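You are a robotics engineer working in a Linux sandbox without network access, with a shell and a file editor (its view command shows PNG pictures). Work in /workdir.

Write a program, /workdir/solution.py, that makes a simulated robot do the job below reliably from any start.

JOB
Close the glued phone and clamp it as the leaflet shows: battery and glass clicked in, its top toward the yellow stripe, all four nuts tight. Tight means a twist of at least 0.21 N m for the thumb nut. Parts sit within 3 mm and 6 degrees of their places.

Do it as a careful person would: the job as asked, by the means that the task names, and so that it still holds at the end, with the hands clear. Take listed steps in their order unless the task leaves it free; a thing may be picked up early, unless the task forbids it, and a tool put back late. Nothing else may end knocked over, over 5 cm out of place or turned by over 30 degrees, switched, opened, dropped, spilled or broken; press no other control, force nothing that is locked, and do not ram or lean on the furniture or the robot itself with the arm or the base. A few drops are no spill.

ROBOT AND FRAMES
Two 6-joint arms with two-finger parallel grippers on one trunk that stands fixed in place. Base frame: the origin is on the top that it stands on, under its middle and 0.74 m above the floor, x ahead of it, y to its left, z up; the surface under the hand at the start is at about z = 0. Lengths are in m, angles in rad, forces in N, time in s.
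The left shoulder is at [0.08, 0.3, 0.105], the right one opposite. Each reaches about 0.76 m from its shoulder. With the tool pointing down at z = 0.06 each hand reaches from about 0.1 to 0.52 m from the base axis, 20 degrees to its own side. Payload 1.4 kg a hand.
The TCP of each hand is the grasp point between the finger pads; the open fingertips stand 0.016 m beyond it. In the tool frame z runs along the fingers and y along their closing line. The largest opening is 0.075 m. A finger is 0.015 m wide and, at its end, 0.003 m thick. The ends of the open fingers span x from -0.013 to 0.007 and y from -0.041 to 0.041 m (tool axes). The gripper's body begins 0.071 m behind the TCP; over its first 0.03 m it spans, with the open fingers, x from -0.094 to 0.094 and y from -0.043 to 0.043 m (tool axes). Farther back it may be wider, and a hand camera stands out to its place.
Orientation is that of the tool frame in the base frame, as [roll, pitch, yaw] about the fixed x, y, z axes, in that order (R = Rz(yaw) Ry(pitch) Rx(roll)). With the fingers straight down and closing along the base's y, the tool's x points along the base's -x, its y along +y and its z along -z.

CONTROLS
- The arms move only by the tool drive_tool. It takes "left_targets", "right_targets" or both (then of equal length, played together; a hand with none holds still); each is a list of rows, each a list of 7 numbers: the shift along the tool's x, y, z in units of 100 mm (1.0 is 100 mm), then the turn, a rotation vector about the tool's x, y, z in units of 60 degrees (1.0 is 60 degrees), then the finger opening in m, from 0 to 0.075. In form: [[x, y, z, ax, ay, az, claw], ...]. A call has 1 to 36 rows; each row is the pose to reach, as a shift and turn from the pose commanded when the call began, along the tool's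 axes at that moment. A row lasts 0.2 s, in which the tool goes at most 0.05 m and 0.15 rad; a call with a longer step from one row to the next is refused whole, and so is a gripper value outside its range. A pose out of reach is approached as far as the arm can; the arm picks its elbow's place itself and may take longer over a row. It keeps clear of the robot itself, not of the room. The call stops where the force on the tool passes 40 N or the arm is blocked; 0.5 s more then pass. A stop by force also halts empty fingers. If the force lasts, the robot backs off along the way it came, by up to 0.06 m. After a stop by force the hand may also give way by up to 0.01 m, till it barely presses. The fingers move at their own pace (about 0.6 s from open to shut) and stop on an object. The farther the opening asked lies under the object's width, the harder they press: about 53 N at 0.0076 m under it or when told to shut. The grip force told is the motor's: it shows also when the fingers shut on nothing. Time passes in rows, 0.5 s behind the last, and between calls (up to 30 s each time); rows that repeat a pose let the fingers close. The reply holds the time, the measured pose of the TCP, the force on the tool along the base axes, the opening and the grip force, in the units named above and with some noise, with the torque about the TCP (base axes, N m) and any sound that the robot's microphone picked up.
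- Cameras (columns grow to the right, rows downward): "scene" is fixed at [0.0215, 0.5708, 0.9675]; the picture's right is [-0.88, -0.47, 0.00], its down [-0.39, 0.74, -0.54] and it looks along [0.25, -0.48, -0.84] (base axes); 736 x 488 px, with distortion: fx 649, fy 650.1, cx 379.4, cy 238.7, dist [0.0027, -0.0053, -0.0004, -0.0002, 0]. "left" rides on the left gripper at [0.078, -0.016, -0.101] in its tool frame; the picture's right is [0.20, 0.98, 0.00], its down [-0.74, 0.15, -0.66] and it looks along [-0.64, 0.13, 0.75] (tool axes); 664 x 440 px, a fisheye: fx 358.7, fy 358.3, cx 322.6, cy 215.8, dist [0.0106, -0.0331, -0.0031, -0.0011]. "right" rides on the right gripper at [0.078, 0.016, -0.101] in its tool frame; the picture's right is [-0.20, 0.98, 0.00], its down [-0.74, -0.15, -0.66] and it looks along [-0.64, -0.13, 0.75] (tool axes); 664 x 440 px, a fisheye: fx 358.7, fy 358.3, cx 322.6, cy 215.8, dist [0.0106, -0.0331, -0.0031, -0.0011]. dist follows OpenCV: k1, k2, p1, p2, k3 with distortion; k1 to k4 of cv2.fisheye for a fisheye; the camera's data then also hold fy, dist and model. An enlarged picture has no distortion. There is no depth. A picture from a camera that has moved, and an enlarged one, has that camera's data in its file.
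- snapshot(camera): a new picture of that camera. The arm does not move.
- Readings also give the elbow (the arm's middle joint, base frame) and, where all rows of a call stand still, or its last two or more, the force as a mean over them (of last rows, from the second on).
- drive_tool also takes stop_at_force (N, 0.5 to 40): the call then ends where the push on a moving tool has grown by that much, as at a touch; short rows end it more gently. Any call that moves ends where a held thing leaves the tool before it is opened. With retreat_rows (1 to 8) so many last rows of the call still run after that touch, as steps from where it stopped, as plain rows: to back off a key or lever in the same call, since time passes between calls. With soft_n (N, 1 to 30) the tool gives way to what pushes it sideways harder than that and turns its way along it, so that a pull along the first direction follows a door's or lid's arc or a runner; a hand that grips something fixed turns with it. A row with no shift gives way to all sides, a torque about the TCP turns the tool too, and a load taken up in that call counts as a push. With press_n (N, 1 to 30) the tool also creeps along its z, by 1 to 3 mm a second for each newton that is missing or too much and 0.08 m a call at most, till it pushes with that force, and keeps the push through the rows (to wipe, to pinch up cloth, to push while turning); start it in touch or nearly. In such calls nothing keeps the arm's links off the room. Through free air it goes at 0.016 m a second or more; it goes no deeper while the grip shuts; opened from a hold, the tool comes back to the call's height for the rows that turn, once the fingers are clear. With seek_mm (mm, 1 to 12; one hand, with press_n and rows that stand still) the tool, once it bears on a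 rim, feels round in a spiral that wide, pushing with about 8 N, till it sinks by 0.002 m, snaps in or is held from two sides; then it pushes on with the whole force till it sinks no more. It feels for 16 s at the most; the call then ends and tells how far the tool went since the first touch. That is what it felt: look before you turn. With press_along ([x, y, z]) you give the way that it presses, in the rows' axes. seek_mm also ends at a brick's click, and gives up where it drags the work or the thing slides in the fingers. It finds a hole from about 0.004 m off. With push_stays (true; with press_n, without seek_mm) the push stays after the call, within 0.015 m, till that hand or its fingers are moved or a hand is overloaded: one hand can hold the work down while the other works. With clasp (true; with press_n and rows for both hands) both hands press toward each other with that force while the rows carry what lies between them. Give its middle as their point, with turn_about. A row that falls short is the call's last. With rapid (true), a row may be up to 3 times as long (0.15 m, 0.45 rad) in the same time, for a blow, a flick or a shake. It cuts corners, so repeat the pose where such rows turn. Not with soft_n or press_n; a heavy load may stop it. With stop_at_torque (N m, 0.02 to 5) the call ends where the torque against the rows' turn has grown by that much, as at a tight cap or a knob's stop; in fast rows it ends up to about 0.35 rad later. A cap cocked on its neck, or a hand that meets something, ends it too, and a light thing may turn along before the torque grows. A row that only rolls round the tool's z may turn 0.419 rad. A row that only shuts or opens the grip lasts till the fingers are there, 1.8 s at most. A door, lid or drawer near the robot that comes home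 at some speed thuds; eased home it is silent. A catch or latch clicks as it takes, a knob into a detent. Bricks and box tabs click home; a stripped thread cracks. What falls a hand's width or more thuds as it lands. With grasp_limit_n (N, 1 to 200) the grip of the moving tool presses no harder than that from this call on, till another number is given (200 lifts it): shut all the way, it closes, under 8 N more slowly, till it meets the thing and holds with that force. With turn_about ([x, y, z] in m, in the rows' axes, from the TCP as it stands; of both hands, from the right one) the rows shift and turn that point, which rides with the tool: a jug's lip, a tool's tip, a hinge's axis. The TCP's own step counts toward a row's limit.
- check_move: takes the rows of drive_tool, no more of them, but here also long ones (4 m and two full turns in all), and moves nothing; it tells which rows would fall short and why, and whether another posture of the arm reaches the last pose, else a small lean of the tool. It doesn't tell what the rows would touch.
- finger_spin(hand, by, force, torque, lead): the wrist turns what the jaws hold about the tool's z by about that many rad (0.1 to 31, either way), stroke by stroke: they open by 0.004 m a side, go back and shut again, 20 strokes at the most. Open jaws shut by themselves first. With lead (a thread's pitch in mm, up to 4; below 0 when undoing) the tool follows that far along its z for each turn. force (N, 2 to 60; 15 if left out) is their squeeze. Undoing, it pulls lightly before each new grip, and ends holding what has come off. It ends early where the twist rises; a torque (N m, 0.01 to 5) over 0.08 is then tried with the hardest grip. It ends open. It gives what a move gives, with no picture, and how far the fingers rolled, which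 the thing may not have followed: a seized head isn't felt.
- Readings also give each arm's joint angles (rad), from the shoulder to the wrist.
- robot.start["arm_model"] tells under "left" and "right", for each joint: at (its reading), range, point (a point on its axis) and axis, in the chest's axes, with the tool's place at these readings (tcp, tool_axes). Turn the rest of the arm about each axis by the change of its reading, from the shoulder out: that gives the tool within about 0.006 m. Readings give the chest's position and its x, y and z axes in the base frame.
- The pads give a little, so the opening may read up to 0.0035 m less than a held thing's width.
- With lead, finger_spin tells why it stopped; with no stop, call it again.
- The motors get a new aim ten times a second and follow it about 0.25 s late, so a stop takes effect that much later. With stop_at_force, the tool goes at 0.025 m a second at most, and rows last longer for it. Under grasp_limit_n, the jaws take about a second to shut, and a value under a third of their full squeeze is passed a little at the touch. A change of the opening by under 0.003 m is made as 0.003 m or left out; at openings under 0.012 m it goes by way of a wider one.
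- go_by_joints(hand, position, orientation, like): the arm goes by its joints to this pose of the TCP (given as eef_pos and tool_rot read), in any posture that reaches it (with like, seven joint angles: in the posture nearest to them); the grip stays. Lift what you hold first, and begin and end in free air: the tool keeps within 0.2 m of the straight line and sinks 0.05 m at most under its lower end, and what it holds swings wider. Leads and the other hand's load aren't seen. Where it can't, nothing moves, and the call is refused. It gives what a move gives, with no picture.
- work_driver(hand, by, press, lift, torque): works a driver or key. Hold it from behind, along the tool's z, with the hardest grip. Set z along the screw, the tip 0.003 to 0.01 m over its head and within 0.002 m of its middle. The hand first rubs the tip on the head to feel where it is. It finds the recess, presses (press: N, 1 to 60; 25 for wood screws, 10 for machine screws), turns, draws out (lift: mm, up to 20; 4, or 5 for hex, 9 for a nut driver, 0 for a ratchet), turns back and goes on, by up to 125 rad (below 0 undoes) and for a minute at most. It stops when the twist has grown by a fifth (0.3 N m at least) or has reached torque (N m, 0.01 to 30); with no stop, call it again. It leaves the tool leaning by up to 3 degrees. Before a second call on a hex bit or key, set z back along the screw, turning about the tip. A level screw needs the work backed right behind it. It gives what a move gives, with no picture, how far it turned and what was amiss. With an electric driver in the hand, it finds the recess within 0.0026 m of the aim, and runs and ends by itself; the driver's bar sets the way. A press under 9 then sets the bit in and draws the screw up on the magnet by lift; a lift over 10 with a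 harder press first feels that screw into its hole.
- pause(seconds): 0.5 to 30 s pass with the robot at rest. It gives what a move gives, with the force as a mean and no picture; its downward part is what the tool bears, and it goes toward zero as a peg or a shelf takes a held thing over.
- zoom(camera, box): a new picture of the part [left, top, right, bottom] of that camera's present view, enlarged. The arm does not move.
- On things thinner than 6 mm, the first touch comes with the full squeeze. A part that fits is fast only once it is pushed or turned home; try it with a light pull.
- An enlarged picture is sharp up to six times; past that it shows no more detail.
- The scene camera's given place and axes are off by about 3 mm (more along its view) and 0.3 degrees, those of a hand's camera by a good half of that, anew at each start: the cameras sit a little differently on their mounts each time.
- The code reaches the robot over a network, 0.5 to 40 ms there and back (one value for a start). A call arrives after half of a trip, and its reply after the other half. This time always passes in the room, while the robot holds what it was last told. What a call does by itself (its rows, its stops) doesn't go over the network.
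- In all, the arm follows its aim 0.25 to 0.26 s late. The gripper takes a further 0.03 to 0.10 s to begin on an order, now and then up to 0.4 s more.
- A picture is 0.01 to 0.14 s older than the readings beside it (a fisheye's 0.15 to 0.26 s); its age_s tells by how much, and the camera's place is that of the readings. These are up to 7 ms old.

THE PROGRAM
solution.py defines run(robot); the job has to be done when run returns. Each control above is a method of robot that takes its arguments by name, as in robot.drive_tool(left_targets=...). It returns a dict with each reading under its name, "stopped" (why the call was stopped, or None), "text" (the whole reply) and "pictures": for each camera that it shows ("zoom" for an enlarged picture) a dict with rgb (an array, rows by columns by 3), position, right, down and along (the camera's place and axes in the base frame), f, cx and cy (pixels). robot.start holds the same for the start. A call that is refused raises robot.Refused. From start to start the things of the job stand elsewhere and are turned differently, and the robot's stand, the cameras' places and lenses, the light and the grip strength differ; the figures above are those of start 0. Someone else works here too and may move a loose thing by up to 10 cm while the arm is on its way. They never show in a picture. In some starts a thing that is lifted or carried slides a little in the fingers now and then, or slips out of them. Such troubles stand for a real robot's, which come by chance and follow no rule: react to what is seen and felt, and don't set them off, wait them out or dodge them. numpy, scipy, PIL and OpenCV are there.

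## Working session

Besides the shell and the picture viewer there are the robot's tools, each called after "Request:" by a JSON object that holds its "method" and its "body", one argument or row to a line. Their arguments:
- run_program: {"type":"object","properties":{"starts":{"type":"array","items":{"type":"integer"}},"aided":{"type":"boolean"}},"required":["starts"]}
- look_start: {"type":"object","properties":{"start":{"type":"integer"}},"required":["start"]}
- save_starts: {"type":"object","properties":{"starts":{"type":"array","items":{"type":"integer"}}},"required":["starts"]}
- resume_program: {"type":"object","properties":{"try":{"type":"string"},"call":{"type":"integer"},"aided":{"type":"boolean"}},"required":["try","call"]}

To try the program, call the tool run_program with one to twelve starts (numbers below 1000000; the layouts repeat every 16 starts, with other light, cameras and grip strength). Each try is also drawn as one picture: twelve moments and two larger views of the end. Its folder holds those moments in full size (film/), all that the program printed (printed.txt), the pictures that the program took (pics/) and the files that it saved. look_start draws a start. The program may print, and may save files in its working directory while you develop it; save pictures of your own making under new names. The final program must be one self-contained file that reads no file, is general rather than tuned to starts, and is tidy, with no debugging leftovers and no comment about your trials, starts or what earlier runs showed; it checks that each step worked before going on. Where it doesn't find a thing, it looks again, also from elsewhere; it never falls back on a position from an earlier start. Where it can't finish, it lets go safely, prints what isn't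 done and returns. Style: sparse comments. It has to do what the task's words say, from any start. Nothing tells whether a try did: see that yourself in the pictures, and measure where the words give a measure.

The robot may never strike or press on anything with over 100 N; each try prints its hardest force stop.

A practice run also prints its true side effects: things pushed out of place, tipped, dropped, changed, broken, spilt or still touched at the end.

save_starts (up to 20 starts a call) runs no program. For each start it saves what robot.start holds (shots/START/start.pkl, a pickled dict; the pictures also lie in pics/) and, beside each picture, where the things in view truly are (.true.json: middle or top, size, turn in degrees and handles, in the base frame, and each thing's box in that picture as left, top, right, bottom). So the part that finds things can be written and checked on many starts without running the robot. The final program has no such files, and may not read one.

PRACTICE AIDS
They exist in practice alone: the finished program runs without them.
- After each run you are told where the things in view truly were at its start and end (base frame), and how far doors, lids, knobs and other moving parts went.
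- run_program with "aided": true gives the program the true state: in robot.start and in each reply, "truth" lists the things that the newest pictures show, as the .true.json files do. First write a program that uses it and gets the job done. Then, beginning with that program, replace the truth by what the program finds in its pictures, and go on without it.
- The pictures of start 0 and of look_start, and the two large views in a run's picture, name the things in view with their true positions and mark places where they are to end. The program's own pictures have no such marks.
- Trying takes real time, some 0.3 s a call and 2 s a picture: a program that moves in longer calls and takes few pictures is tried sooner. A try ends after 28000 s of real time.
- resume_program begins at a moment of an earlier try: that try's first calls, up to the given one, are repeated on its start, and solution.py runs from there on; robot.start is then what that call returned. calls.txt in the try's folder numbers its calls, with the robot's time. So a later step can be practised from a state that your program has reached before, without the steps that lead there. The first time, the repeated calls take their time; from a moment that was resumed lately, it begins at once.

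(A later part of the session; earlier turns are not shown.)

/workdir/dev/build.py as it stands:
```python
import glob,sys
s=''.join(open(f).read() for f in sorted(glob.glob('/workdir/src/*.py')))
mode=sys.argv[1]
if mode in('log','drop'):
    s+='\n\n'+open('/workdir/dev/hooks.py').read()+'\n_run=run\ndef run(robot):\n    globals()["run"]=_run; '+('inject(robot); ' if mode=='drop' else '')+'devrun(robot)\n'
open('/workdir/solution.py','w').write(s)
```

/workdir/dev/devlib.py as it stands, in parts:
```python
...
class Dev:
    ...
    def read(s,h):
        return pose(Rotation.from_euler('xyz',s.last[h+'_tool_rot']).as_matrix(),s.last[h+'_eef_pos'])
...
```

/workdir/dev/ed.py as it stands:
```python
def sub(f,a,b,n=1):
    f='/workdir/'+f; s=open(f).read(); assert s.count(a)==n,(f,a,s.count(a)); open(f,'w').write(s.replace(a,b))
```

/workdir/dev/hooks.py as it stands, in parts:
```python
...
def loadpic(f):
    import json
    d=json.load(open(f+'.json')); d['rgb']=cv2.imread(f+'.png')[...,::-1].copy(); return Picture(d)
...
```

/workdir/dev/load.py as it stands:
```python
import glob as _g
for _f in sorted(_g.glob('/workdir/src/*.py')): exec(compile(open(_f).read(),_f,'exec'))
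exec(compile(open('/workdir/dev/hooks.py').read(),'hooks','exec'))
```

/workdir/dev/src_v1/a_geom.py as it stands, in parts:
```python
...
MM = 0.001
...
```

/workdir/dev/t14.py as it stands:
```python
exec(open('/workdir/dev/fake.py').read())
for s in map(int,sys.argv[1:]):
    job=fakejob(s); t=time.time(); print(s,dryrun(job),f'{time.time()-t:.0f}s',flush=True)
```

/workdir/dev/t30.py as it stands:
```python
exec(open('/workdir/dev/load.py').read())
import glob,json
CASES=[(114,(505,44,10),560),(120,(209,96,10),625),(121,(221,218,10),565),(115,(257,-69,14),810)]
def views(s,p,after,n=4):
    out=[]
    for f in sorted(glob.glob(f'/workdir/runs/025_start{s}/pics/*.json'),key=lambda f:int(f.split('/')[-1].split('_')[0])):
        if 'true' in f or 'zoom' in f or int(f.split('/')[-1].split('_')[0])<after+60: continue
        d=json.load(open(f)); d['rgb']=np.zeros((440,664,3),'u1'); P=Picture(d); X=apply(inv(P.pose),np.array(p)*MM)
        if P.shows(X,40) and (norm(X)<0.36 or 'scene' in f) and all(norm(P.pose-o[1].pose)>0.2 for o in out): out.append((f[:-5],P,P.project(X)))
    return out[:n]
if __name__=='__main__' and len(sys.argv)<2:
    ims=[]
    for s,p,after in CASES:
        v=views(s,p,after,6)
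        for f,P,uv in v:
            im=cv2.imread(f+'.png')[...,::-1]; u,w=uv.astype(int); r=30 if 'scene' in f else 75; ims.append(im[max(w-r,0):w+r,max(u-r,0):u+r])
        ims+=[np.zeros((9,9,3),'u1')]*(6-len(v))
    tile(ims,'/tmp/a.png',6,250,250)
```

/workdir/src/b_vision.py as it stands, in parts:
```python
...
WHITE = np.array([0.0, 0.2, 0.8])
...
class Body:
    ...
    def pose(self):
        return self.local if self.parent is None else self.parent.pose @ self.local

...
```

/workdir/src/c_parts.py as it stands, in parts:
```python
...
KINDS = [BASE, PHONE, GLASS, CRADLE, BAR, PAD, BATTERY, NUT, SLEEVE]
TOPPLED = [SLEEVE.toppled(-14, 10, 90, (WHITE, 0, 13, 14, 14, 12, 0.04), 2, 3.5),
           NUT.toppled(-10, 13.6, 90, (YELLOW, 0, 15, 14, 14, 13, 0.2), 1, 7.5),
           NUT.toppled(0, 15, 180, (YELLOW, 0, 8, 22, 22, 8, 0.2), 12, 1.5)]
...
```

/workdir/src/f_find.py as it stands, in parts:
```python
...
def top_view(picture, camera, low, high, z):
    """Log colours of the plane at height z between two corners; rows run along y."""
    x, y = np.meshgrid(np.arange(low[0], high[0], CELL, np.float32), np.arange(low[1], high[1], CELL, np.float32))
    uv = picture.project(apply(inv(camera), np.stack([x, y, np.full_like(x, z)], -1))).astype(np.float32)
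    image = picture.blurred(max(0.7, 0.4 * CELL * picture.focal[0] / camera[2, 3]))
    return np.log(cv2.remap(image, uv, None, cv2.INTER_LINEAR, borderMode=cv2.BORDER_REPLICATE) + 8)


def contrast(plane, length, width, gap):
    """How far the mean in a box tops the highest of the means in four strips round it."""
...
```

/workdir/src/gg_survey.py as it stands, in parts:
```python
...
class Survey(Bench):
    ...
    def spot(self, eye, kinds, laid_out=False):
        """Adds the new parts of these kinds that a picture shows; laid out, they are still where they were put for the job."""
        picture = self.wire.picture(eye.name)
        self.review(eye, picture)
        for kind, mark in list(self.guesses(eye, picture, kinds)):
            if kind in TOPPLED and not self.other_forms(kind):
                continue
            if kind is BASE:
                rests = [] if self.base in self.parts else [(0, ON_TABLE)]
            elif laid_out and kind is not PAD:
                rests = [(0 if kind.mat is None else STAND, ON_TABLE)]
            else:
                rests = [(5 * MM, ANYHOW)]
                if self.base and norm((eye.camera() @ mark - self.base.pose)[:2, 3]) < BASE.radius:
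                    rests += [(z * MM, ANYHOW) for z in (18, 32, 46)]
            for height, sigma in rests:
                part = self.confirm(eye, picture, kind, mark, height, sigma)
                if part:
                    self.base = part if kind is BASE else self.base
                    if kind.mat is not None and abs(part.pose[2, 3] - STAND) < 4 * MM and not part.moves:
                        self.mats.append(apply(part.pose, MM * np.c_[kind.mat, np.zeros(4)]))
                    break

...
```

View /tmp/a.png

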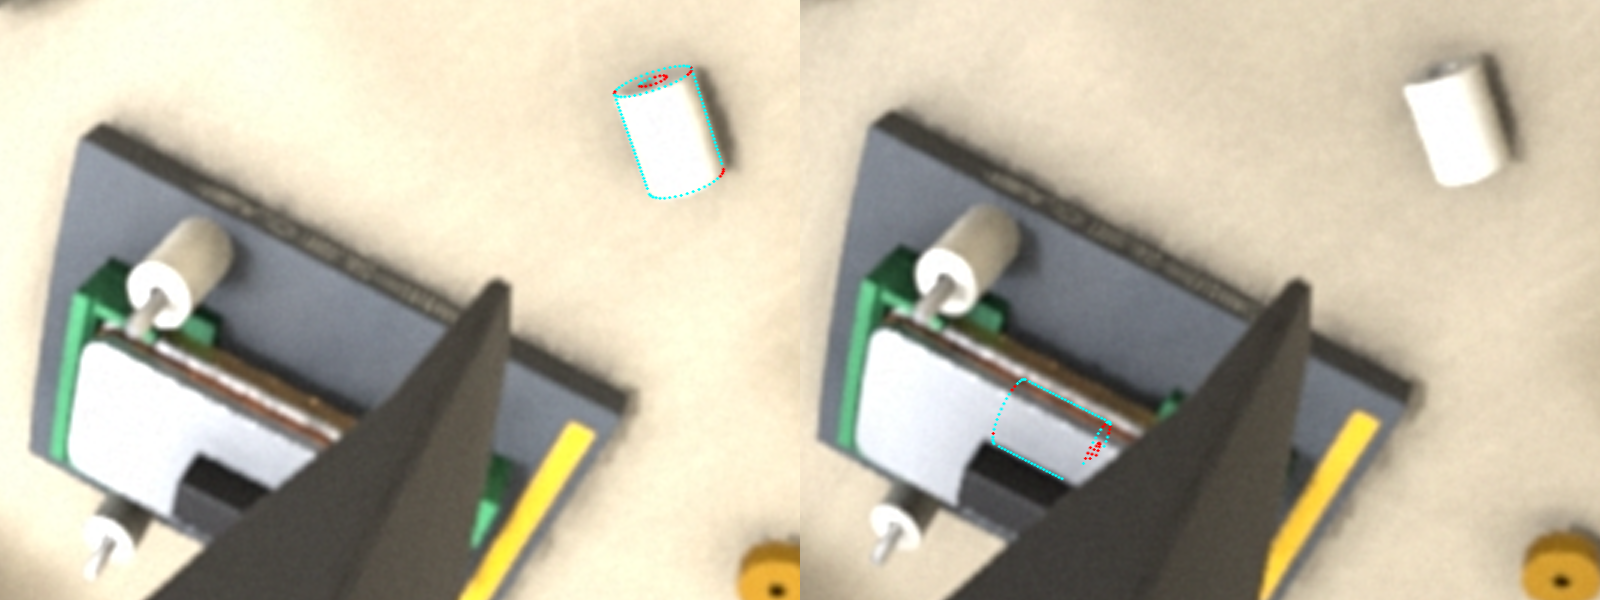

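```bash
cd /workdir && cat > dev/t38.py <<'E'
import sys; sys.argv.append('x')
exec(open('/workdir/dev/t30.py').read())
k=TOPPLED[0]
for s,p,after in CASES[:3]+[(120,(200,-35,45),1000)]:
    out=[]
    for f,P,uv in views(s,p,after,12):
        pic=loadpic(f); c=pic.pose[:3,3]; q=c+(np.array(p)*MM-c)*(.015-c[2])/(p[2]*MM-c[2]); low=q-.08
        sc=contrast(top_view(pic,pic.pose,low,q+.08,.015)@WHITE.astype('f4'),14*MM,14*MM,12*MM); out.append(round(float(sc[30:50,30:50].max()),2))
    print(s,p,out)
E
python3 dev/t38.py; grep -n '?' dev/t14.py | cut -c1-220
```

```text
114 (505, 44, 10) [0.47]
120 (209, 96, 10) [0.39, 0.26, 0.46, 0.48, 0.3, 0.27, 0.21, 0.26, 0.43, 0.28, 0.33, -0.03]
121 (221, 218, 10) [0.39, 0.41, 0.39, 0.35, 0.38, 0.35, 0.34]
120 (200, -35, 45) [0.01, 0.24, -0.02, 0.06, -0.04, 0.18, 0.01, -0.06, -0.02, 0.24]
```

```bash
cd /workdir && cat > /tmp/e.py <<'E'
exec(open('dev/ed.py').read())
sub('src/c_parts.py',"14, 14, 12, 0.04)","14, 14, 12, 0.15)")
sub('src/gg_survey.py',"for z in (18, 32, 46)]","for z in ((18,) if kind in TOPPLED else (18, 32, 46))]")
E
python3 /tmp/e.py; head -c 600 dev/t14.py; grep -n '?' dev/t1[0-4].py | cut -c1-200;  python3 dev/t35.py | cut -c1-100 | grep "^120" 
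```

```text
exec(open('/workdir/dev/fake.py').read())
for s in map(int,sys.argv[1:]):
    job=fakejob(s); t=time.time(); print(s,dryrun(job),f'{time.time()-t:.0f}s',flush=True)
120 667_left.json d 0.23 [('sleeve', '', [213.0, -194.0, 2.0], 2)] 1.2s
120 844_left.json d 0.32 [('toppled sleeve', 0, [211.0, 106.0, 6.0], 6)] 2.0s
120 871_left.json d 0.28 [('toppled sleeve', 0, [203.0, 102.0, 3.0], 0)] 2.4s
120 875_left.json d 0.27 [('toppled sleeve', 0, [207.0, 103.0, 2.0], 1)] 2.5s
120 879_left.json d 0.27 [('toppled sleeve', 0, [210.0, 104.0, 3.0], 3)] 2.3s
120 969_left.json d 0.31 [('toppled sleeve', 0, [208.0, 107.0, 5.0], 9)] 2.4s
120 973_left.json d 0.28 [('toppled sleeve', 0, [207.0, 103.0, 7.0], 2)] 2.5s
120 1064_left.json d 0.35 [('toppled sleeve', 0, [210.0, 108.0, 6.0], 2)] 1.5s
120 1148_left.json d 0.31 [('toppled sleeve', 0, [208.0, 102.0, 1.0], 2)] 2.4s
120 1189_left.json d 0.27 [('toppled sleeve', 0, [210.0, 102.0, 2.0], 1)] 0.5s
120 1420_right.json d 0.31 [('toppled sleeve', 0, [209.0, 105.0, 4.0], 2)] 1.3s
```

```bash
cd /workdir && grep -n '?' -B6 -A6 dev/fake.py | cut -c1-220; timeout 560 python3 dev/t14.py 4 5 6 7 8 9 10 11 12 13 14 15 | cut -c1-110
```

```text
35-            else: T=raised(m.way_out,0.03)@m.grip.pose
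36-            job.travel(arm,T)
37-        finally: arm.held=None
38-    for slot0 in job.slots:
39-        kind=slot0.kind
40-        if not any(p.kind is kind for p in job.lying()):
41:            out.append('?'+kind.name); slot=[x for x in job.slots if x.kind is kind and not x.part][0]; job.assign(Part(job.belief,kind,np.eye(4),ON_TABLE),slot,np.eye(4)); continue
42-        for _ in range(10):
43-            m=job.choose(kind)
44-            if not m: break
45-            try: do(m)
46-            except Trouble as e: out.append(f'NOWAY({m.part.kind.name}{m.arm.name[0]}{m.grip.tilt/DEG:.0f})'); m=None; continue
47-            if m.slot: break
4 >glal-10/4.0 ?sleeve >barl0/4.0 nutr0/0.0[234@-5] nutr0/0.0[249@-10] nutr5/0.1[214@-5] nutr15/0.8[180@-10] 5
5 crar-5/4.1 ?sleeve barr5/1.7 barr25/2.9 nutr0/0.0[255@-14] nutr0/0.0[239@-10] nutr-10/1.0[249@-20] >nutl0/3.
6 barr-10/2.3 nutl0/0.0[234@-5] nutl0/0.0[220@0] nutr5/0.1[205@-5] nutr25/2.6[140@-29] 4s
7 >crar0/4.6 cral30/2.8 phol-10/1.6 slel-20/1.9 ?sleeve ?sleeve barl25/2.9 nutr0/0.1[230@0] nutl10/0.3[210@-5]
8 crar0/4.0 padr-15/2.4 nutl0/0.0[234@-5] nutr0/0.0[255@-14] nutr0/0.0[220@0] nutr0/0.0[255@-10] 5s
9 >glar-20/4.9 sler30/2.9 >barl0/4.1 nutr0/0.0[234@0] nutr0/0.0[220@-5] nutr0/0.8[230@-5] nutr5/1.8[214@-5] 5s
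10 >crar25/5.5 slel-25/3.6 nutl0/0.0[230@0] nutr0/0.0[234@0] nutl5/0.1[214@-5] >nutl-5/3.7 nutr15/0.7[150@-25]
11 glal35/3.8 >slel0/3.5 >barl0/3.9 >barr-15/5.2 nutr0/0.0[255@-10] nutr0/0.0[239@-10] >nutl15/3.9 nutr5/0.1[2
12 phol25/1.9 glal-10/1.9 nutr0/0.0[249@-10] nutr0/0.0[230@0] nutr0/0.0[220@0] nutl5/0.2[230@-10] 4s
13 >crar-35/8.5 nutl0/0.0[234@0] nutl0/0.0[225@-5] nutr0/0.0[244@-5] nutr5/0.2[214@-5] 5s
14 >crar0/3.2 batr25/1.9 padr25/2.0 barr20/2.2 nutl0/0.0[239@-10] nutr10/0.5[220@-5] nutl15/0.7[234@-5] nutl0/
15 >crar-10/3.5 phol15/2.1 >glal0/3.6 slel35/3.8 >barl0/4.3 nutr0/0.0[234@0] nutr0/0.0[214@0] nutl15/0.7[155@-
```

```bash
cd /workdir && python3 dev/build.py drop
```

```text
(no output)
```

Request:
{"method": "run_program", "body": {
  "starts": [200,201,202,203,204,205,206,207,208,209,210,211],
  "aided": true
}}

```text
start 200: the program ran to its end; ended at 1252 s after 1204 calls; force stops 0; side effects: none; picture: runs/029_start200/film.png
truly, at the start (base frame, m): clamp base middle [0.205, -0.069, 0.03], turned -159.0 degrees; end cradle middle [0.231, 0.159, 0.011], turned 90.0 degrees; end cradle middle [0.198, -0.332, 0.011], turned -123.0 degrees; stop sleeve middle [0.275, 0.347, 0.014], turned 179.0 degrees; stop sleeve middle [0.231, 0.091, 0.014], turned -67.0 degrees; stop sleeve middle [0.323, -0.476, 0.014], turned -124.0 degrees; stop sleeve middle [0.205, -0.202, 0.014], turned -96.0 degrees; clamp bar middle [0.411, 0.372, 0.005], turned 28.0 degrees; clamp bar middle [0.213, -0.454, 0.005], turned 56.0 degrees; glued phone middle [0.415, 0.172, 0.016], turned -90.0 degrees; pressure pad middle [0.501, -0.02, 0.013], turned -90.0 degrees; thumb nut middle [0.354, 0.024, 0.008], turned 29.0 degrees; thumb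 nut middle [0.368, -0.094, 0.008], turned -24.0 degrees; thumb nut middle [0.428, -0.045, 0.008], turned 172.0 degrees; thumb nut middle [0.473, -0.502, 0.008], turned 125.0 degrees; slim battery pack middle [0.379, -0.307, 0.014], turned -93.0 degrees
truly, at the end (base frame, m): clamp base middle [0.205, -0.069, 0.03], turned -159.0 degrees; end cradle middle [0.253, -0.051, 0.027], turned 21.0 degrees; end cradle middle [0.157, -0.087, 0.027], turned -159.0 degrees; stop sleeve middle [0.147, -0.033, 0.03], turned 112.0 degrees; stop sleeve middle [0.263, -0.106, 0.03], turned 62.0 degrees; stop sleeve middle [0.185, -0.136, 0.03], turned 58.0 degrees; clamp bar middle [0.166, -0.084, 0.049], turned -159.0 degrees; clamp bar middle [0.244, -0.055, 0.049], turned -159.0 degrees; glued phone middle [0.205, -0.069, 0.028], turned -159.0 degrees; pressure pad middle [0.205, -0.068, 0.047], turned 21.0 degrees; thumb nut middle [0.225, -0.003, 0.067], turned -119.0 degrees; thumb nut middle [0.287, -0.101, 0.024], turned -22.0 degrees; thumb nut middle [0.185, -0.136, 0.067], turned 170.0 degrees; thumb nut middle [0.146, -0.033, 0.067], turned -165.0 degrees; front glass middle [0.205, -0.069, 0.032], turned -159.0 degrees; glass board middle [0.463, 0.172, 0.006], turned -90.0 degrees

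start 201: the program ran to its end; ended at 1132 s after 1131 calls; force stops 0; side effects: none; picture: runs/029_start201/film.png
truly, at the start (base frame, m): clamp base middle [0.418, -0.183, 0.03], turned 5.0 degrees; end cradle middle [0.151, 0.064, 0.011], turned -72.0 degrees; end cradle middle [0.228, -0.306, 0.011], turned -72.0 degrees; stop sleeve middle [0.281, 0.096, 0.014], turned 56.0 degrees; stop sleeve middle [0.224, 0.241, 0.014], turned -157.0 degrees; stop sleeve middle [0.172, -0.056, 0.014], turned 25.0 degrees; stop sleeve middle [0.25, -0.229, 0.014], turned -143.0 degrees; clamp bar middle [0.443, 0.239, 0.005], turned -130.0 degrees; clamp bar middle [0.379, -0.634, 0.005], turned -91.0 degrees; glued phone middle [0.379, 0.003, 0.016], turned -76.0 degrees; pressure pad middle [0.251, -0.431, 0.013], turned -34.0 degrees; thumb nut middle [0.242, -0.133, 0.008], turned 94.0 degrees; thumb nut middle [0.1, 0.13, 0.008], turned -18.0 degrees; thumb nut middle [0.096, -0.453, 0.008], turned 165.0 degrees; thumb nut middle [0.167, -0.529, 0.008], turned 105.0 degrees; slim battery pack middle [0.385, -0.43, 0.014], turned -98.0 degrees
truly, at the end (base frame, m): clamp base middle [0.418, -0.183, 0.03], turned 5.0 degrees; end cradle middle [0.367, -0.187, 0.027], turned -175.0 degrees; end cradle middle [0.469, -0.179, 0.027], turned 5.0 degrees; stop sleeve middle [0.381, -0.241, 0.03], turned 2.0 degrees; stop sleeve middle [0.455, -0.126, 0.03], turned -166.0 degrees; stop sleeve middle [0.464, -0.235, 0.03], turned 17.0 degrees; stop sleeve middle [0.372, -0.133, 0.03], turned -141.0 degrees; clamp bar middle [0.376, -0.187, 0.049], turned -175.0 degrees; clamp bar middle [0.46, -0.181, 0.049], turned 5.0 degrees; glued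 phone middle [0.417, -0.182, 0.028], turned 5.0 degrees; pressure pad middle [0.419, -0.184, 0.046], turned 5.0 degrees; thumb nut middle [0.275, -0.129, 0.008], turned 77.0 degrees; thumb nut middle [0.464, -0.235, 0.067], turned 53.0 degrees; thumb nut middle [0.381, -0.242, 0.067], turned 177.0 degrees; thumb nut middle [0.455, -0.125, 0.067], turned 26.0 degrees; front glass middle [0.417, -0.182, 0.032], turned 5.0 degrees

start 202: the program ran to its end; ended at 1500 s after 1469 calls; force stops 0; side effects: none; picture: runs/029_start202/film.png
truly, at the start (base frame, m): clamp base middle [0.358, 0.023, 0.03], turned -86.0 degrees; end cradle middle [0.25, 0.166, 0.011], turned 98.0 degrees; end cradle middle [0.515, 0.003, 0.011], turned 117.0 degrees; stop sleeve middle [0.13, 0.24, 0.014], turned 1.0 degrees; stop sleeve middle [0.464, 0.098, 0.014], turned 176.0 degrees; stop sleeve middle [0.242, 0.081, 0.014], turned -3.0 degrees; stop sleeve middle [0.221, -0.236, 0.014], turned -89.0 degrees; clamp bar middle [0.427, 0.502, 0.005], turned 80.0 degrees; clamp bar middle [0.354, -0.447, 0.005], turned 39.0 degrees; glued phone middle [0.392, 0.267, 0.016], turned -87.0 degrees; pressure pad middle [0.291, -0.395, 0.02], turned -91.0 degrees; thumb nut middle [0.196, 0.317, 0.008], turned -133.0 degrees; thumb nut middle [0.262, 0.29, 0.008], turned -102.0 degrees; thumb nut middle [0.233, 0.023, 0.008], turned -12.0 degrees; thumb nut middle [0.167, -0.03, 0.008], turned -160.0 degrees; slim battery pack middle [0.393, -0.191, 0.014], turned -98.0 degrees
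truly, at the end (base frame, m): clamp base middle [0.358, 0.023, 0.03], turned -86.0 degrees; end cradle middle [0.353, 0.074, 0.027], turned 94.0 degrees; end cradle middle [0.36, -0.028, 0.027], turned -86.0 degrees; stop sleeve middle [0.409, 0.069, 0.03], turned 64.0 degrees; stop sleeve middle [0.305, -0.023, 0.03], turned 36.0 degrees; stop sleeve middle [0.105, 0.2, 0.009], turned 2.0 degrees; stop sleeve middle [0.299, 0.061, 0.03], turned -144.0 degrees; clamp bar middle [0.354, 0.066, 0.049], turned 94.0 degrees; clamp bar middle [0.361, -0.019, 0.049], turned 94.0 degrees; glued phone middle [0.357, 0.024, 0.028], turned -86.0 degrees; pressure pad middle [0.356, 0.022, 0.046], turned 94.0 degrees; thumb nut middle [0.415, -0.015, 0.067], turned 108.0 degrees; thumb nut middle [0.41, 0.069, 0.067], turned 103.0 degrees; thumb nut middle [0.314, 0.033, 0.029], turned 4.0 degrees; thumb nut middle [0.3, 0.061, 0.067], turned 139.0 degrees; front glass middle [0.357, 0.024, 0.032], turned -86.0 degrees

start 203: the program ran to its end; ended at 1460 s after 1387 calls; force stops 0; side effects: none; picture: runs/029_start203/film.png
truly, at the start (base frame, m): clamp base middle [0.388, -0.176, 0.03], turned -56.0 degrees; end cradle middle [0.171, -0.098, 0.011], turned 112.0 degrees; end cradle middle [0.185, -0.541, 0.011], turned -90.0 degrees; stop sleeve middle [0.237, -0.034, 0.014], turned 164.0 degrees; stop sleeve middle [0.383, 0.262, 0.014], turned -64.0 degrees; stop sleeve middle [0.284, -0.498, 0.014], turned -101.0 degrees; stop sleeve middle [0.268, -0.343, 0.014], turned -89.0 degrees; clamp bar middle [0.281, 0.246, 0.005], turned 180.0 degrees; clamp bar middle [0.132, -0.413, 0.005], turned 167.0 degrees; glued phone middle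 [0.398, 0.043, 0.016], turned -88.0 degrees; pressure pad middle [0.49, -0.519, 0.02], turned -90.0 degrees; thumb nut middle [0.543, 0.192, 0.008], turned -56.0 degrees; thumb nut middle [0.211, 0.118, 0.008], turned -85.0 degrees; thumb nut middle [0.203, -0.36, 0.008], turned 136.0 degrees; slim battery pack middle [0.377, -0.432, 0.014], turned -84.0 degrees; front glass middle [0.494, 0.046, 0.014], turned -88.0 degrees
truly, at the end (base frame, m): clamp base middle [0.388, -0.176, 0.03], turned -55.0 degrees; end cradle middle [0.358, -0.134, 0.027], turned 125.0 degrees; end cradle middle [0.416, -0.218, 0.027], turned -55.0 degrees; stop sleeve middle [0.408, -0.11, 0.03], turned -177.0 degrees; stop sleeve middle [0.456, -0.179, 0.03], turned -137.0 degrees; stop sleeve middle [0.318, -0.172, 0.03], turned 133.0 degrees; stop sleeve middle [0.366, -0.242, 0.03], turned -70.0 degrees; clamp bar middle [0.364, -0.143, 0.049], turned 124.0 degrees; clamp bar middle [0.411, -0.212, 0.049], turned -56.0 degrees; glued phone middle [0.387, -0.176, 0.028], turned -56.0 degrees; pressure pad middle [0.387, -0.176, 0.047], turned 124.0 degrees; thumb nut middle [0.409, -0.111, 0.067], turned -130.0 degrees; thumb nut middle [0.318, -0.173, 0.067], turned 158.0 degrees; thumb nut middle [0.366, -0.242, 0.067], turned -172.0 degrees; thumb nut middle [0.457, -0.18, 0.067], turned 143.0 degrees; front glass middle [0.387, -0.176, 0.032], turned -55.0 degrees

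start 204: the program ran to its end; ended at 1155 s after 1168 calls; force stops 0; side effects: none; picture: runs/029_start204/film.png
truly, at the start (base frame, m): clamp base middle [0.317, -0.124, 0.03], turned 0.0 degrees; end cradle middle [0.47, -0.097, 0.011], turned -34.0 degrees; end cradle middle [0.477, -0.212, 0.011], turned -9.0 degrees; stop sleeve middle [0.263, -0.008, 0.014], turned -9.0 degrees; stop sleeve middle [0.182, 0.067, 0.014], turned -131.0 degrees; stop sleeve middle [0.177, -0.233, 0.014], turned 94.0 degrees; stop sleeve middle [0.226, -0.584, 0.014], turned 100.0 degrees; clamp bar middle [0.252, 0.115, 0.005], turned 174.0 degrees; clamp bar middle [0.341, -0.584, 0.005], turned 96.0 degrees; glued phone middle [0.363, 0.091, 0.016], turned -89.0 degrees; pressure pad middle [0.376, -0.484, 0.019], turned -82.0 degrees; thumb nut middle [0.081, -0.137, 0.008], turned 121.0 degrees; thumb nut middle [0.179, 0.218, 0.008], turned -131.0 degrees; thumb nut middle [0.319, -0.685, 0.008], turned 83.0 degrees; thumb nut middle [0.092, -0.513, 0.008], turned 44.0 degrees; slim battery pack middle [0.263, -0.354, 0.014], turned -102.0 degrees
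truly, at the end (base frame, m): clamp base middle [0.317, -0.124, 0.03], turned 0.0 degrees; end cradle middle [0.368, -0.125, 0.027], turned 0.0 degrees; end cradle middle [0.266, -0.124, 0.027], turned 180.0 degrees; stop sleeve middle [0.275, -0.069, 0.03], turned -129.0 degrees; stop sleeve middle [0.275, -0.18, 0.03], turned -131.0 degrees; stop sleeve middle [0.36, -0.179, 0.03], turned 112.0 degrees; stop sleeve middle [0.36, -0.07, 0.03], turned -75.0 degrees; clamp bar middle [0.359, -0.124, 0.049], turned 180.0 degrees; clamp bar middle [0.275, -0.124, 0.049], turned 179.0 degrees; glued phone middle [0.317, -0.125, 0.028], turned 0.0 degrees; pressure pad middle [0.318, -0.124, 0.047], turned 0.0 degrees; thumb nut middle [0.359, -0.179, 0.067], turned 39.0 degrees; thumb nut middle [0.276, -0.069, 0.067], turned -164.0 degrees; thumb nut middle [0.36, -0.069, 0.067], turned 33.0 degrees; thumb nut middle [0.291, -0.215, 0.008], turned 24.0 degrees; front glass middle [0.317, -0.125, 0.032], turned 0.0 degrees

start 205: the program ran to its end; ended at 401 s after 388 calls; force stops 0; side effects: none; picture: runs/029_start205/film.png
truly, at the start (base frame, m): clamp base middle [0.328, 0.017, 0.03], turned 19.0 degrees; end cradle middle [0.165, 0.409, 0.011], turned 81.0 degrees; end cradle middle [0.149, -0.315, 0.011], turned 170.0 degrees; stop sleeve middle [0.168, -0.086, 0.014], turned -51.0 degrees; stop sleeve middle [0.491, 0.015, 0.014], turned -7.0 degrees; stop sleeve middle [0.474, -0.043, 0.014], turned 40.0 degrees; stop sleeve middle [0.116, -0.113, 0.014], turned 161.0 degrees; clamp bar middle [0.434, 0.376, 0.005], turned -97.0 degrees; clamp bar middle [0.371, -0.441, 0.005], turned 85.0 degrees; glued phone middle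 [0.388, 0.25, 0.016], turned -99.0 degrees; pressure pad middle [0.474, -0.405, 0.013], turned -20.0 degrees; thumb nut middle [0.223, 0.276, 0.008], turned 0.0 degrees; thumb nut middle [0.312, 0.471, 0.008], turned 54.0 degrees; thumb nut middle [0.31, -0.341, 0.008], turned -149.0 degrees; thumb nut middle [0.233, -0.163, 0.008], turned -155.0 degrees; slim battery pack middle [0.377, -0.197, 0.014], turned -87.0 degrees
truly, at the end (base frame, m): clamp base middle [0.328, 0.017, 0.03], turned 19.0 degrees; end cradle middle [0.377, 0.034, 0.027], turned 19.0 degrees; end cradle middle [0.26, -0.291, 0.022], turned 118.0 degrees; stop sleeve middle [0.491, 0.015, 0.014], turned -7.0 degrees; stop sleeve middle [0.474, -0.043, 0.014], turned 40.0 degrees; clamp bar middle [0.434, 0.376, 0.005], turned -97.0 degrees; clamp bar middle [0.371, -0.441, 0.005], turned 85.0 degrees; glued phone middle [0.388, 0.25, 0.016], turned -99.0 degrees; pressure pad middle [0.474, -0.405, 0.013], turned -20.0 degrees; thumb nut middle [0.223, 0.276, 0.008], turned 0.0 degrees; thumb nut middle [0.312, 0.471, 0.008], turned 54.0 degrees; thumb nut middle [0.31, -0.341, 0.008], turned -149.0 degrees; thumb nut middle [0.233, -0.163, 0.008], turned -155.0 degrees; slim battery pack middle [0.377, -0.197, 0.014], turned -87.0 degrees; front glass middle [0.483, 0.235, 0.014], turned -99.0 degrees; glass board middle [0.435, 0.242, 0.006], turned -99.0 degrees

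start 206: the program ran to its end; ended at 1246 s after 1190 calls; force stops 0; side effects: none; picture: runs/029_start206/film.png
truly, at the start (base frame, m): clamp base middle [0.372, 0.115, 0.03], turned 85.0 degrees; end cradle middle [0.236, 0.134, 0.011], turned -64.0 degrees; end cradle middle [0.3, -0.052, 0.011], turned -94.0 degrees; stop sleeve middle [0.479, 0.569, 0.014], turned -5.0 degrees; stop sleeve middle [0.398, 0.535, 0.014], turned 109.0 degrees; stop sleeve middle [0.191, -0.116, 0.014], turned -32.0 degrees; stop sleeve middle [0.245, 0.059, 0.014], turned 156.0 degrees; clamp bar middle [0.239, 0.299, 0.005], turned 0.0 degrees; clamp bar middle [0.485, -0.276, 0.005], turned -116.0 degrees; glued phone middle [0.37, 0.366, 0.016], turned -77.0 degrees; pressure pad middle [0.32, -0.196, 0.016], turned 162.0 degrees; thumb nut middle [0.497, 0.089, 0.008], turned -94.0 degrees; thumb nut middle [0.185, 0.451, 0.008], turned -62.0 degrees; thumb nut middle [0.122, -0.026, 0.008], turned -52.0 degrees; thumb nut middle [0.22, -0.318, 0.008], turned -36.0 degrees; slim battery pack middle [0.406, -0.105, 0.014], turned -90.0 degrees
truly, at the end (base frame, m): clamp base middle [0.372, 0.115, 0.03], turned 85.0 degrees; end cradle middle [0.367, 0.064, 0.027], turned -95.0 degrees; end cradle middle [0.376, 0.166, 0.027], turned 85.0 degrees; stop sleeve middle [0.321, 0.161, 0.03], turned 16.0 degrees; stop sleeve middle [0.429, 0.153, 0.03], turned -149.0 degrees; clamp bar middle [0.369, 0.073, 0.049], turned -95.0 degrees; clamp bar middle [0.376, 0.158, 0.049], turned -95.0 degrees; glued phone middle [0.372, 0.116, 0.028], turned 85.0 degrees; pressure pad middle [0.372, 0.115, 0.047], turned -95.0 degrees; thumb nut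 middle [0.321, 0.161, 0.067], turned 137.0 degrees; thumb nut middle [0.314, 0.078, 0.067], turned 179.0 degrees; thumb nut middle [0.43, 0.152, 0.067], turned 39.0 degrees; thumb nut middle [0.423, 0.069, 0.067], turned -116.0 degrees; front glass middle [0.372, 0.116, 0.032], turned 85.0 degrees; glass board middle [0.417, 0.376, 0.006], turned -77.0 degrees; pad board middle [0.461, -0.105, 0.006], turned -90.0 degrees

start 207: the program ran to its end; ended at 1286 s after 1216 calls; force stops 0; side effects: none; picture: runs/029_start207/film.png
truly, at the start (base frame, m): clamp base middle [0.403, -0.057, 0.03], turned 126.0 degrees; end cradle middle [0.157, -0.073, 0.011], turned 156.0 degrees; end cradle middle [0.236, -0.338, 0.011], turned 110.0 degrees; stop sleeve middle [0.232, 0.143, 0.014], turned 34.0 degrees; stop sleeve middle [0.271, 0.275, 0.014], turned 48.0 degrees; stop sleeve middle [0.244, -0.021, 0.014], turned -174.0 degrees; stop sleeve middle [0.221, -0.155, 0.014], turned -110.0 degrees; clamp bar middle [0.487, 0.33, 0.005], turned 104.0 degrees; clamp bar middle [0.258, -0.52, 0.005], turned 55.0 degrees; glued phone middle [0.413, 0.165, 0.016], turned -90.0 degrees; pressure pad middle [0.438, -0.458, 0.013], turned -20.0 degrees; thumb nut middle [0.151, 0.272, 0.008], turned -46.0 degrees; thumb nut middle [0.22, 0.305, 0.008], turned -147.0 degrees; thumb nut middle [0.323, -0.403, 0.008], turned 144.0 degrees; thumb nut middle [0.265, -0.223, 0.008], turned 104.0 degrees; slim battery pack middle [0.359, -0.276, 0.014], turned -90.0 degrees
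truly, at the end (base frame, m): clamp base middle [0.403, -0.057, 0.03], turned 126.0 degrees; end cradle middle [0.374, -0.015, 0.027], turned 126.0 degrees; end cradle middle [0.434, -0.098, 0.027], turned -54.0 degrees; stop sleeve middle [0.423, 0.009, 0.03], turned -37.0 degrees; stop sleeve middle [0.473, -0.058, 0.03], turned -49.0 degrees; stop sleeve middle [0.333, -0.055, 0.03], turned -46.0 degrees; stop sleeve middle [0.384, -0.124, 0.03], turned -91.0 degrees; clamp bar middle [0.379, -0.024, 0.049], turned -54.0 degrees; clamp bar middle [0.427, -0.091, 0.049], turned 126.0 degrees; pressure pad middle [0.403, -0.057, 0.047], turned -54.0 degrees; thumb nut middle [0.473, -0.059, 0.067], turned -90.0 degrees; thumb nut middle [0.361, 0.182, 0.01], turned 154.0 degrees; thumb nut middle [0.334, -0.055, 0.067], turned 139.0 degrees; thumb nut middle [0.423, 0.009, 0.067], turned 94.0 degrees; pad board middle [0.414, -0.276, 0.006], turned -90.0 degrees; glass board middle [0.461, 0.165, 0.006], turned -90.0 degrees

start 208: the program ran to its end; ended at 1447 s after 1404 calls; force stops 0; side effects: none; picture: runs/029_start208/film.png
truly, at the start (base frame, m): clamp base middle [0.376, 0.03, 0.03], turned -90.0 degrees; end cradle middle [0.496, 0.082, 0.011], turned 13.0 degrees; end cradle middle [0.222, 0.094, 0.011], turned -105.0 degrees; stop sleeve middle [0.36, 0.38, 0.014], turned 50.0 degrees; stop sleeve middle [0.472, 0.464, 0.014], turned 61.0 degrees; stop sleeve middle [0.255, -0.178, 0.014], turned -89.0 degrees; stop sleeve middle [0.178, -0.176, 0.014], turned 157.0 degrees; clamp bar middle [0.601, 0.401, 0.005], turned -67.0 degrees; clamp bar middle [0.368, -0.428, 0.005], turned -69.0 degrees; glued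 phone middle [0.408, 0.26, 0.016], turned -88.0 degrees; pressure pad middle [0.516, -0.329, 0.013], turned -178.0 degrees; thumb nut middle [0.201, 0.297, 0.008], turned 78.0 degrees; thumb nut middle [0.152, -0.008, 0.008], turned 117.0 degrees; thumb nut middle [0.484, -0.071, 0.008], turned -132.0 degrees; thumb nut middle [0.259, -0.104, 0.008], turned -29.0 degrees; slim battery pack middle [0.396, -0.199, 0.014], turned -92.0 degrees
truly, at the end (base frame, m): clamp base middle [0.376, 0.03, 0.03], turned -90.0 degrees; end cradle middle [0.376, 0.081, 0.027], turned 90.0 degrees; end cradle middle [0.376, -0.021, 0.027], turned -90.0 degrees; stop sleeve middle [0.321, 0.073, 0.03], turned -90.0 degrees; stop sleeve middle [0.431, 0.071, 0.03], turned 44.0 degrees; stop sleeve middle [0.43, -0.012, 0.03], turned -169.0 degrees; stop sleeve middle [0.321, -0.013, 0.03], turned -38.0 degrees; clamp bar middle [0.376, 0.071, 0.049], turned -90.0 degrees; clamp bar middle [0.376, -0.012, 0.049], turned -90.0 degrees; glued phone middle [0.376, 0.029, 0.028], turned -90.0 degrees; pressure pad middle [0.376, 0.029, 0.047], turned -90.0 degrees; thumb nut middle [0.321, -0.012, 0.067], turned -123.0 degrees; thumb nut middle [0.431, 0.072, 0.067], turned -43.0 degrees; thumb nut middle [0.431, -0.012, 0.067], turned 178.0 degrees; thumb nut middle [0.321, 0.072, 0.067], turned 132.0 degrees; front glass middle [0.376, 0.029, 0.032], turned -90.0 degrees

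start 209: the program ran to its end; ended at 1135 s after 1137 calls; force stops 0; side effects: none; picture: runs/029_start209/film.png
truly, at the start (base frame, m): clamp base middle [0.39, -0.139, 0.03], turned 9.0 degrees; end cradle middle [0.183, 0.253, 0.011], turned -154.0 degrees; end cradle middle [0.175, -0.378, 0.011], turned -64.0 degrees; stop sleeve middle [0.126, -0.134, 0.014], turned 135.0 degrees; stop sleeve middle [0.315, 0.357, 0.014], turned -106.0 degrees; stop sleeve middle [0.21, -0.219, 0.014], turned 19.0 degrees; stop sleeve middle [0.223, -0.49, 0.014], turned 20.0 degrees; clamp bar middle [0.429, 0.275, 0.005], turned -119.0 degrees; clamp bar middle [0.293, -0.438, 0.005], turned 22.0 degrees; glued phone middle [0.308, 0.063, 0.016], turned -79.0 degrees; pressure pad middle [0.495, -0.511, 0.013], turned -146.0 degrees; thumb nut middle [0.195, -0.139, 0.008], turned 101.0 degrees; thumb nut middle [0.181, 0.057, 0.008], turned -110.0 degrees; thumb nut middle [0.274, -0.292, 0.008], turned -163.0 degrees; thumb nut middle [0.146, -0.208, 0.008], turned 109.0 degrees; slim battery pack middle [0.403, -0.354, 0.014], turned -90.0 degrees
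truly, at the end (base frame, m): clamp base middle [0.39, -0.139, 0.03], turned 9.0 degrees; end cradle middle [0.441, -0.13, 0.027], turned 9.0 degrees; end cradle middle [0.34, -0.147, 0.027], turned -171.0 degrees; stop sleeve middle [0.358, -0.2, 0.03], turned 131.0 degrees; stop sleeve middle [0.339, -0.091, 0.03], turned 81.0 degrees; stop sleeve middle [0.44, -0.186, 0.03], turned 119.0 degrees; stop sleeve middle [0.423, -0.077, 0.03], turned -59.0 degrees; clamp bar middle [0.348, -0.145, 0.049], turned -170.0 degrees; clamp bar middle [0.432, -0.133, 0.049], turned 9.0 degrees; glued phone middle [0.39, -0.138, 0.028], turned 9.0 degrees; pressure pad middle [0.389, -0.139, 0.046], turned -171.0 degrees; thumb nut middle [0.441, -0.186, 0.067], turned -33.0 degrees; thumb nut middle [0.34, -0.091, 0.067], turned 148.0 degrees; thumb nut middle [0.358, -0.2, 0.061], turned -173.0 degrees; thumb nut middle [0.423, -0.078, 0.067], turned 33.0 degrees; front glass middle [0.39, -0.138, 0.032], turned 9.0 degrees

start 210: the program ran to its end; ended at 1374 s after 1373 calls; force stops 0; side effects: none; picture: runs/029_start210/film.png
truly, at the start (base frame, m): clamp base middle [0.438, -0.102, 0.03], turned 163.0 degrees; end cradle middle [0.234, 0.033, 0.011], turned -168.0 degrees; end cradle middle [0.154, -0.151, 0.011], turned -80.0 degrees; stop sleeve middle [0.374, 0.026, 0.014], turned 99.0 degrees; stop sleeve middle [0.61, 0.271, 0.014], turned -105.0 degrees; stop sleeve middle [0.127, -0.396, 0.014], turned -4.0 degrees; stop sleeve middle [0.162, -0.056, 0.014], turned 27.0 degrees; clamp bar middle [0.48, 0.381, 0.005], turned 37.0 degrees; clamp bar middle [0.32, -0.416, 0.005], turned -90.0 degrees; glued phone middle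 [0.39, 0.155, 0.016], turned -89.0 degrees; pressure pad middle [0.435, -0.486, 0.013], turned 34.0 degrees; thumb nut middle [0.279, -0.192, 0.008], turned -52.0 degrees; thumb nut middle [0.264, 0.212, 0.008], turned 122.0 degrees; thumb nut middle [0.174, -0.309, 0.008], turned -55.0 degrees; thumb nut middle [0.172, -0.507, 0.008], turned 18.0 degrees; slim battery pack middle [0.378, -0.303, 0.014], turned -89.0 degrees
truly, at the end (base frame, m): clamp base middle [0.438, -0.102, 0.03], turned 163.0 degrees; end cradle middle [0.389, -0.088, 0.027], turned 163.0 degrees; end cradle middle [0.486, -0.117, 0.027], turned -17.0 degrees; stop sleeve middle [0.462, -0.166, 0.03], turned 131.0 degrees; stop sleeve middle [0.414, -0.037, 0.03], turned 178.0 degrees; stop sleeve middle [0.494, -0.062, 0.03], turned -95.0 degrees; stop sleeve middle [0.381, -0.142, 0.03], turned -4.0 degrees; clamp bar middle [0.478, -0.113, 0.049], turned 163.0 degrees; clamp bar middle [0.397, -0.09, 0.049], turned -17.0 degrees; glued phone middle [0.437, -0.103, 0.028], turned 163.0 degrees; pressure pad middle [0.437, -0.101, 0.047], turned -17.0 degrees; thumb nut middle [0.462, -0.167, 0.067], turned -20.0 degrees; thumb nut middle [0.494, -0.062, 0.067], turned 36.0 degrees; thumb nut middle [0.257, -0.32, 0.013], turned -167.0 degrees; thumb nut middle [0.414, -0.037, 0.067], turned -3.0 degrees; front glass middle [0.437, -0.103, 0.032], turned 163.0 degrees

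start 211: the program ran to its end; ended at 1136 s after 1155 calls; force stops 0; side effects: none; picture: runs/029_start211/film.png
truly, at the start (base frame, m): clamp base middle [0.409, 0.011, 0.03], turned 7.0 degrees; end cradle middle [0.203, 0.437, 0.011], turned -5.0 degrees; end cradle middle [0.253, 0.177, 0.011], turned 122.0 degrees; stop sleeve middle [0.365, 0.43, 0.014], turned 147.0 degrees; stop sleeve middle [0.456, 0.427, 0.014], turned -115.0 degrees; stop sleeve middle [0.292, -0.407, 0.014], turned 81.0 degrees; stop sleeve middle [0.226, -0.308, 0.014], turned 48.0 degrees; clamp bar middle [0.297, 0.558, 0.005], turned 155.0 degrees; clamp bar middle [0.167, -0.179, 0.005], turned -41.0 degrees; glued phone middle [0.384, 0.262, 0.016], turned -92.0 degrees; pressure pad middle [0.429, -0.412, 0.013], turned -113.0 degrees; thumb nut middle [0.264, -0.081, 0.008], turned -87.0 degrees; thumb nut middle [0.433, 0.127, 0.008], turned 129.0 degrees; thumb nut middle [0.201, 0.099, 0.008], turned 176.0 degrees; thumb nut middle [0.279, -0.331, 0.008], turned 35.0 degrees; slim battery pack middle [0.4, -0.234, 0.014], turned -81.0 degrees
truly, at the end (base frame, m): clamp base middle [0.409, 0.011, 0.03], turned 7.0 degrees; end cradle middle [0.359, 0.005, 0.027], turned -174.0 degrees; end cradle middle [0.46, 0.016, 0.027], turned 6.0 degrees; stop sleeve middle [0.445, 0.07, 0.03], turned -120.0 degrees; stop sleeve middle [0.361, 0.06, 0.03], turned -47.0 degrees; stop sleeve middle [0.457, -0.04, 0.03], turned 10.0 degrees; clamp bar middle [0.367, 0.006, 0.049], turned 7.0 degrees; clamp bar middle [0.45, 0.016, 0.049], turned 7.0 degrees; glued phone middle [0.408, 0.01, 0.028], turned 6.0 degrees; pressure pad middle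 [0.408, 0.011, 0.047], turned -174.0 degrees; thumb nut middle [0.445, 0.07, 0.067], turned 177.0 degrees; thumb nut middle [0.433, 0.127, 0.008], turned 129.0 degrees; thumb nut middle [0.457, -0.039, 0.067], turned 164.0 degrees; thumb nut middle [0.374, -0.049, 0.067], turned -30.0 degrees; front glass middle [0.408, 0.01, 0.032], turned 6.0 degrees; glass board middle [0.432, 0.261, 0.006], turned -92.0 degrees
```

```bash
cd /workdir; for s in $(seq 200 211); do echo "== $s: $(grep -c DROP runs/029_start$s/log.txt) drops [$(grep DROP runs/029_start$s/log.txt | awk '{printf "%s:%s ",$1,substr($3,1,4)}')]"; grep "GIVEUP\|Stuck\|CRASH\|TAKE <toppled\|Stopped\|The phone\|END" runs/029_start$s/log.txt | cut -c1-140; grep TROUBLE runs/029_start$s/log.txt | grep -v "injected" | cut -d' ' -f4- | sort | uniq -c | sort -rn | head -4| cut -c1-110; done
```

```text
== 200: 15 drops [[118]:crad [237]:phon [301]:batt [394]:glas [480]:pad [578]:slee [604]:slee [628]:slee [654]:slee [871]:bar [895]:bar [1008]:nut [1037]:nut [1064]:nut [1091]:nut ]
[670] TAKE <toppled sleeve right tilt 30 w 20 cost 5.9 at [ 479. -431.   -1.] -> table [ 440. -440.]>
[1200] The phone is closed and clamped.
[1204] END t 1251.8 real 2744 cpu 145
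      1 stopped in row 6 (left hand): the held thing left the tool; the commanded pose is now the measured one
== 201: 13 drops [[140]:crad [238]:batt [319]:glas [543]:slee [564]:slee [589]:slee [677]:slee [736]:bar [763]:bar [915]:nut [945]:nut [966]:nut [991]:nut ]
[1127] The phone is closed and clamped.
[1131] END t 1131.6 real 2597 cpu 121
== 202: 15 drops [[249]:crad [318]:phon [378]:batt [528]:pad [620]:slee [714]:slee [763]:topp [789]:slee [810]:slee [1016]:bar [1049]:bar [1199]:nut [1228]:nut [1249]:nut [1396]:nut ]
[626] TAKE <toppled sleeve right tilt 30 w 20 cost 6.1 at [420.  40.  15.] -> table [280. 160.]>
[731] TAKE <toppled sleeve right tilt 30 w 20 cost 7.1 at [169. 234.   1.] -> table [100. 140.]>
[745] TAKE <toppled sleeve right tilt 35 w 20 cost 7.4 at [169. 234.   1.] -> table [120. 140.]>
[999] TROUBLE Stuck can't get at the sleeve in persist complete
[999] GIVEUP sleeve
[1465] The phone is closed and clamped.
[1469] END t 1500.1 real 3038 cpu 186
     14 can't get at the sleeve in advance advance
      2 there is a new part nearby in take take
      1 no clear way in carry travel
      1 can't get at the sleeve in persist complete
== 203: 13 drops [[216]:batt [325]:glas [417]:pad [482]:slee [509]:slee [533]:slee [585]:slee [784]:bar [835]:bar [966]:nut [988]:nut [1012]:nut [1101]:nut ]
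[594] TAKE <toppled sleeve right tilt 30 w 20 cost 6.1 at [ 371. -376.    4.] -> table [ 380. -560.]>
[1383] The phone is closed and clamped.
[1387] END t 1459.6 real 3030 cpu 171
     10 the nut isn't where it was in sight take
      1 the glass isn't where it was in sight take
== 204: 13 drops [[106]:crad [132]:crad [276]:batt [578]:slee [602]:slee [689]:slee [783]:slee [843]:bar [868]:bar [959]:nut [985]:nut [1010]:nut [1036]:nut ]
[610] TAKE <toppled sleeve left tilt -5 w 20 cost 4.2 at [360. -25.   0.] -> table [280.   0.]>
[640] TAKE <toppled sleeve left tilt 30 w 20 cost 5.9 at [282.   1.   0.] -> table [240.   0.]>
[703] TAKE <toppled sleeve right tilt 30 w 20 cost 5.8 at [ 256. -586.    1.] -> table [ 240. -600.]>
[1166] The phone is closed and clamped.
[1168] END t 1155.3 real 2631 cpu 105
      1 there is a new part nearby in take take
      1 stopped in row 8 (right hand): the held thing left the tool; the commanded pose is now the measured on
== 205: 1 drops [[187]:crad ]
[388] TROUBLE Stuck can't find the cradle in seek advance
[388] GIVEUP cradle
[388] Stopped: can't find the cradle. Not done: cradle, phone, battery, glass, pad, sleeve, sleeve, sleeve, sleeve, bar, bar, nut, nut, nut,
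[388] END t 401.3 real 1087 cpu 49
      1 can't find the cradle in seek advance
== 206: 13 drops [[201]:crad [310]:batt [437]:pad [500]:slee [527]:slee [555]:slee [595]:slee [817]:bar [844]:bar [963]:nut [987]:nut [1009]:nut [1035]:nut ]
[1188] The phone is closed and clamped.
[1190] END t 1246.4 real 2733 cpu 159
      1 there is a new part nearby in take take
      1 the sleeve doesn't sit right in inspect advance
      1 the cradle isn't where it was in sight take
      1 the bar isn't where it was in sight take
== 207: 11 drops [[244]:phon [335]:batt [469]:glas [602]:slee [627]:slee [877]:bar [903]:bar [964]:nut [988]:nut [1050]:nut [1071]:nut ]
[633] TAKE <toppled sleeve right tilt -30 w 20 cost 7.2 at [202.  17.  -1.] -> table [200.  20.]>
[1212] The phone is closed and clamped.
[1216] END t 1285.5 real 2867 cpu 150
      2 stopped in row 5 (left hand): the held thing left the tool; the commanded pose is now the measured one
      1 the nut isn't where it was in sight take
      1 the battery isn't where it was in sight take
      1 the battery doesn't sit right in inspect click_in
== 208: 13 drops [[174]:crad [282]:batt [546]:glas [678]:slee [704]:slee [731]:slee [752]:slee [923]:bar [948]:bar [1136]:nut [1159]:nut [1184]:nut [1332]:nut ]
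[1402] The phone is closed and clamped.
[1404] END t 1447.3 real 3143 cpu 139
      2 missed the grip in take take
      1 stopped in row 8 (right hand): the held thing left the tool; the commanded pose is now the measured on
      1 stopped in row 5 (right hand): the held thing left the tool; the commanded pose is now the measured on
      1 can't get at the battery in advance advance
== 209: 12 drops [[175]:crad [294]:batt [373]:glas [456]:pad [511]:slee [535]:slee [615]:slee [679]:slee [865]:nut [932]:nut [957]:nut [981]:nut ]
[1133] The phone is closed and clamped.
[1137] END t 1135.2 real 2675 cpu 109
== 210: 14 drops [[119]:crad [278]:batt [383]:glas [478]:pad [551]:slee [612]:slee [676]:slee [788]:slee [938]:bar [1038]:bar [1106]:nut [1130]:nut [1151]:nut [1304]:nut ]
[622] TAKE <toppled sleeve left tilt 30 w 20 cost 6.0 at [405.  42.   0.] -> table [300. -40.]>
[738] TAKE <toppled sleeve right tilt 30 w 20 cost 5.8 at [204.   5.   4.] -> table [200.   0.]>
[1369] The phone is closed and clamped.
[1373] END t 1374.0 real 3036 cpu 148
== 211: 11 drops [[120]:crad [292]:batt [416]:glas [560]:slee [582]:slee [607]:slee [633]:slee [895]:nut [921]:nut [949]:nut [971]:nut ]
[1151] The phone is closed and clamped.
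[1155] END t 1136.3 real 2687 cpu 119
      1 the nut isn't where it was in sight take
      1 the battery isn't where it was in sight take
```

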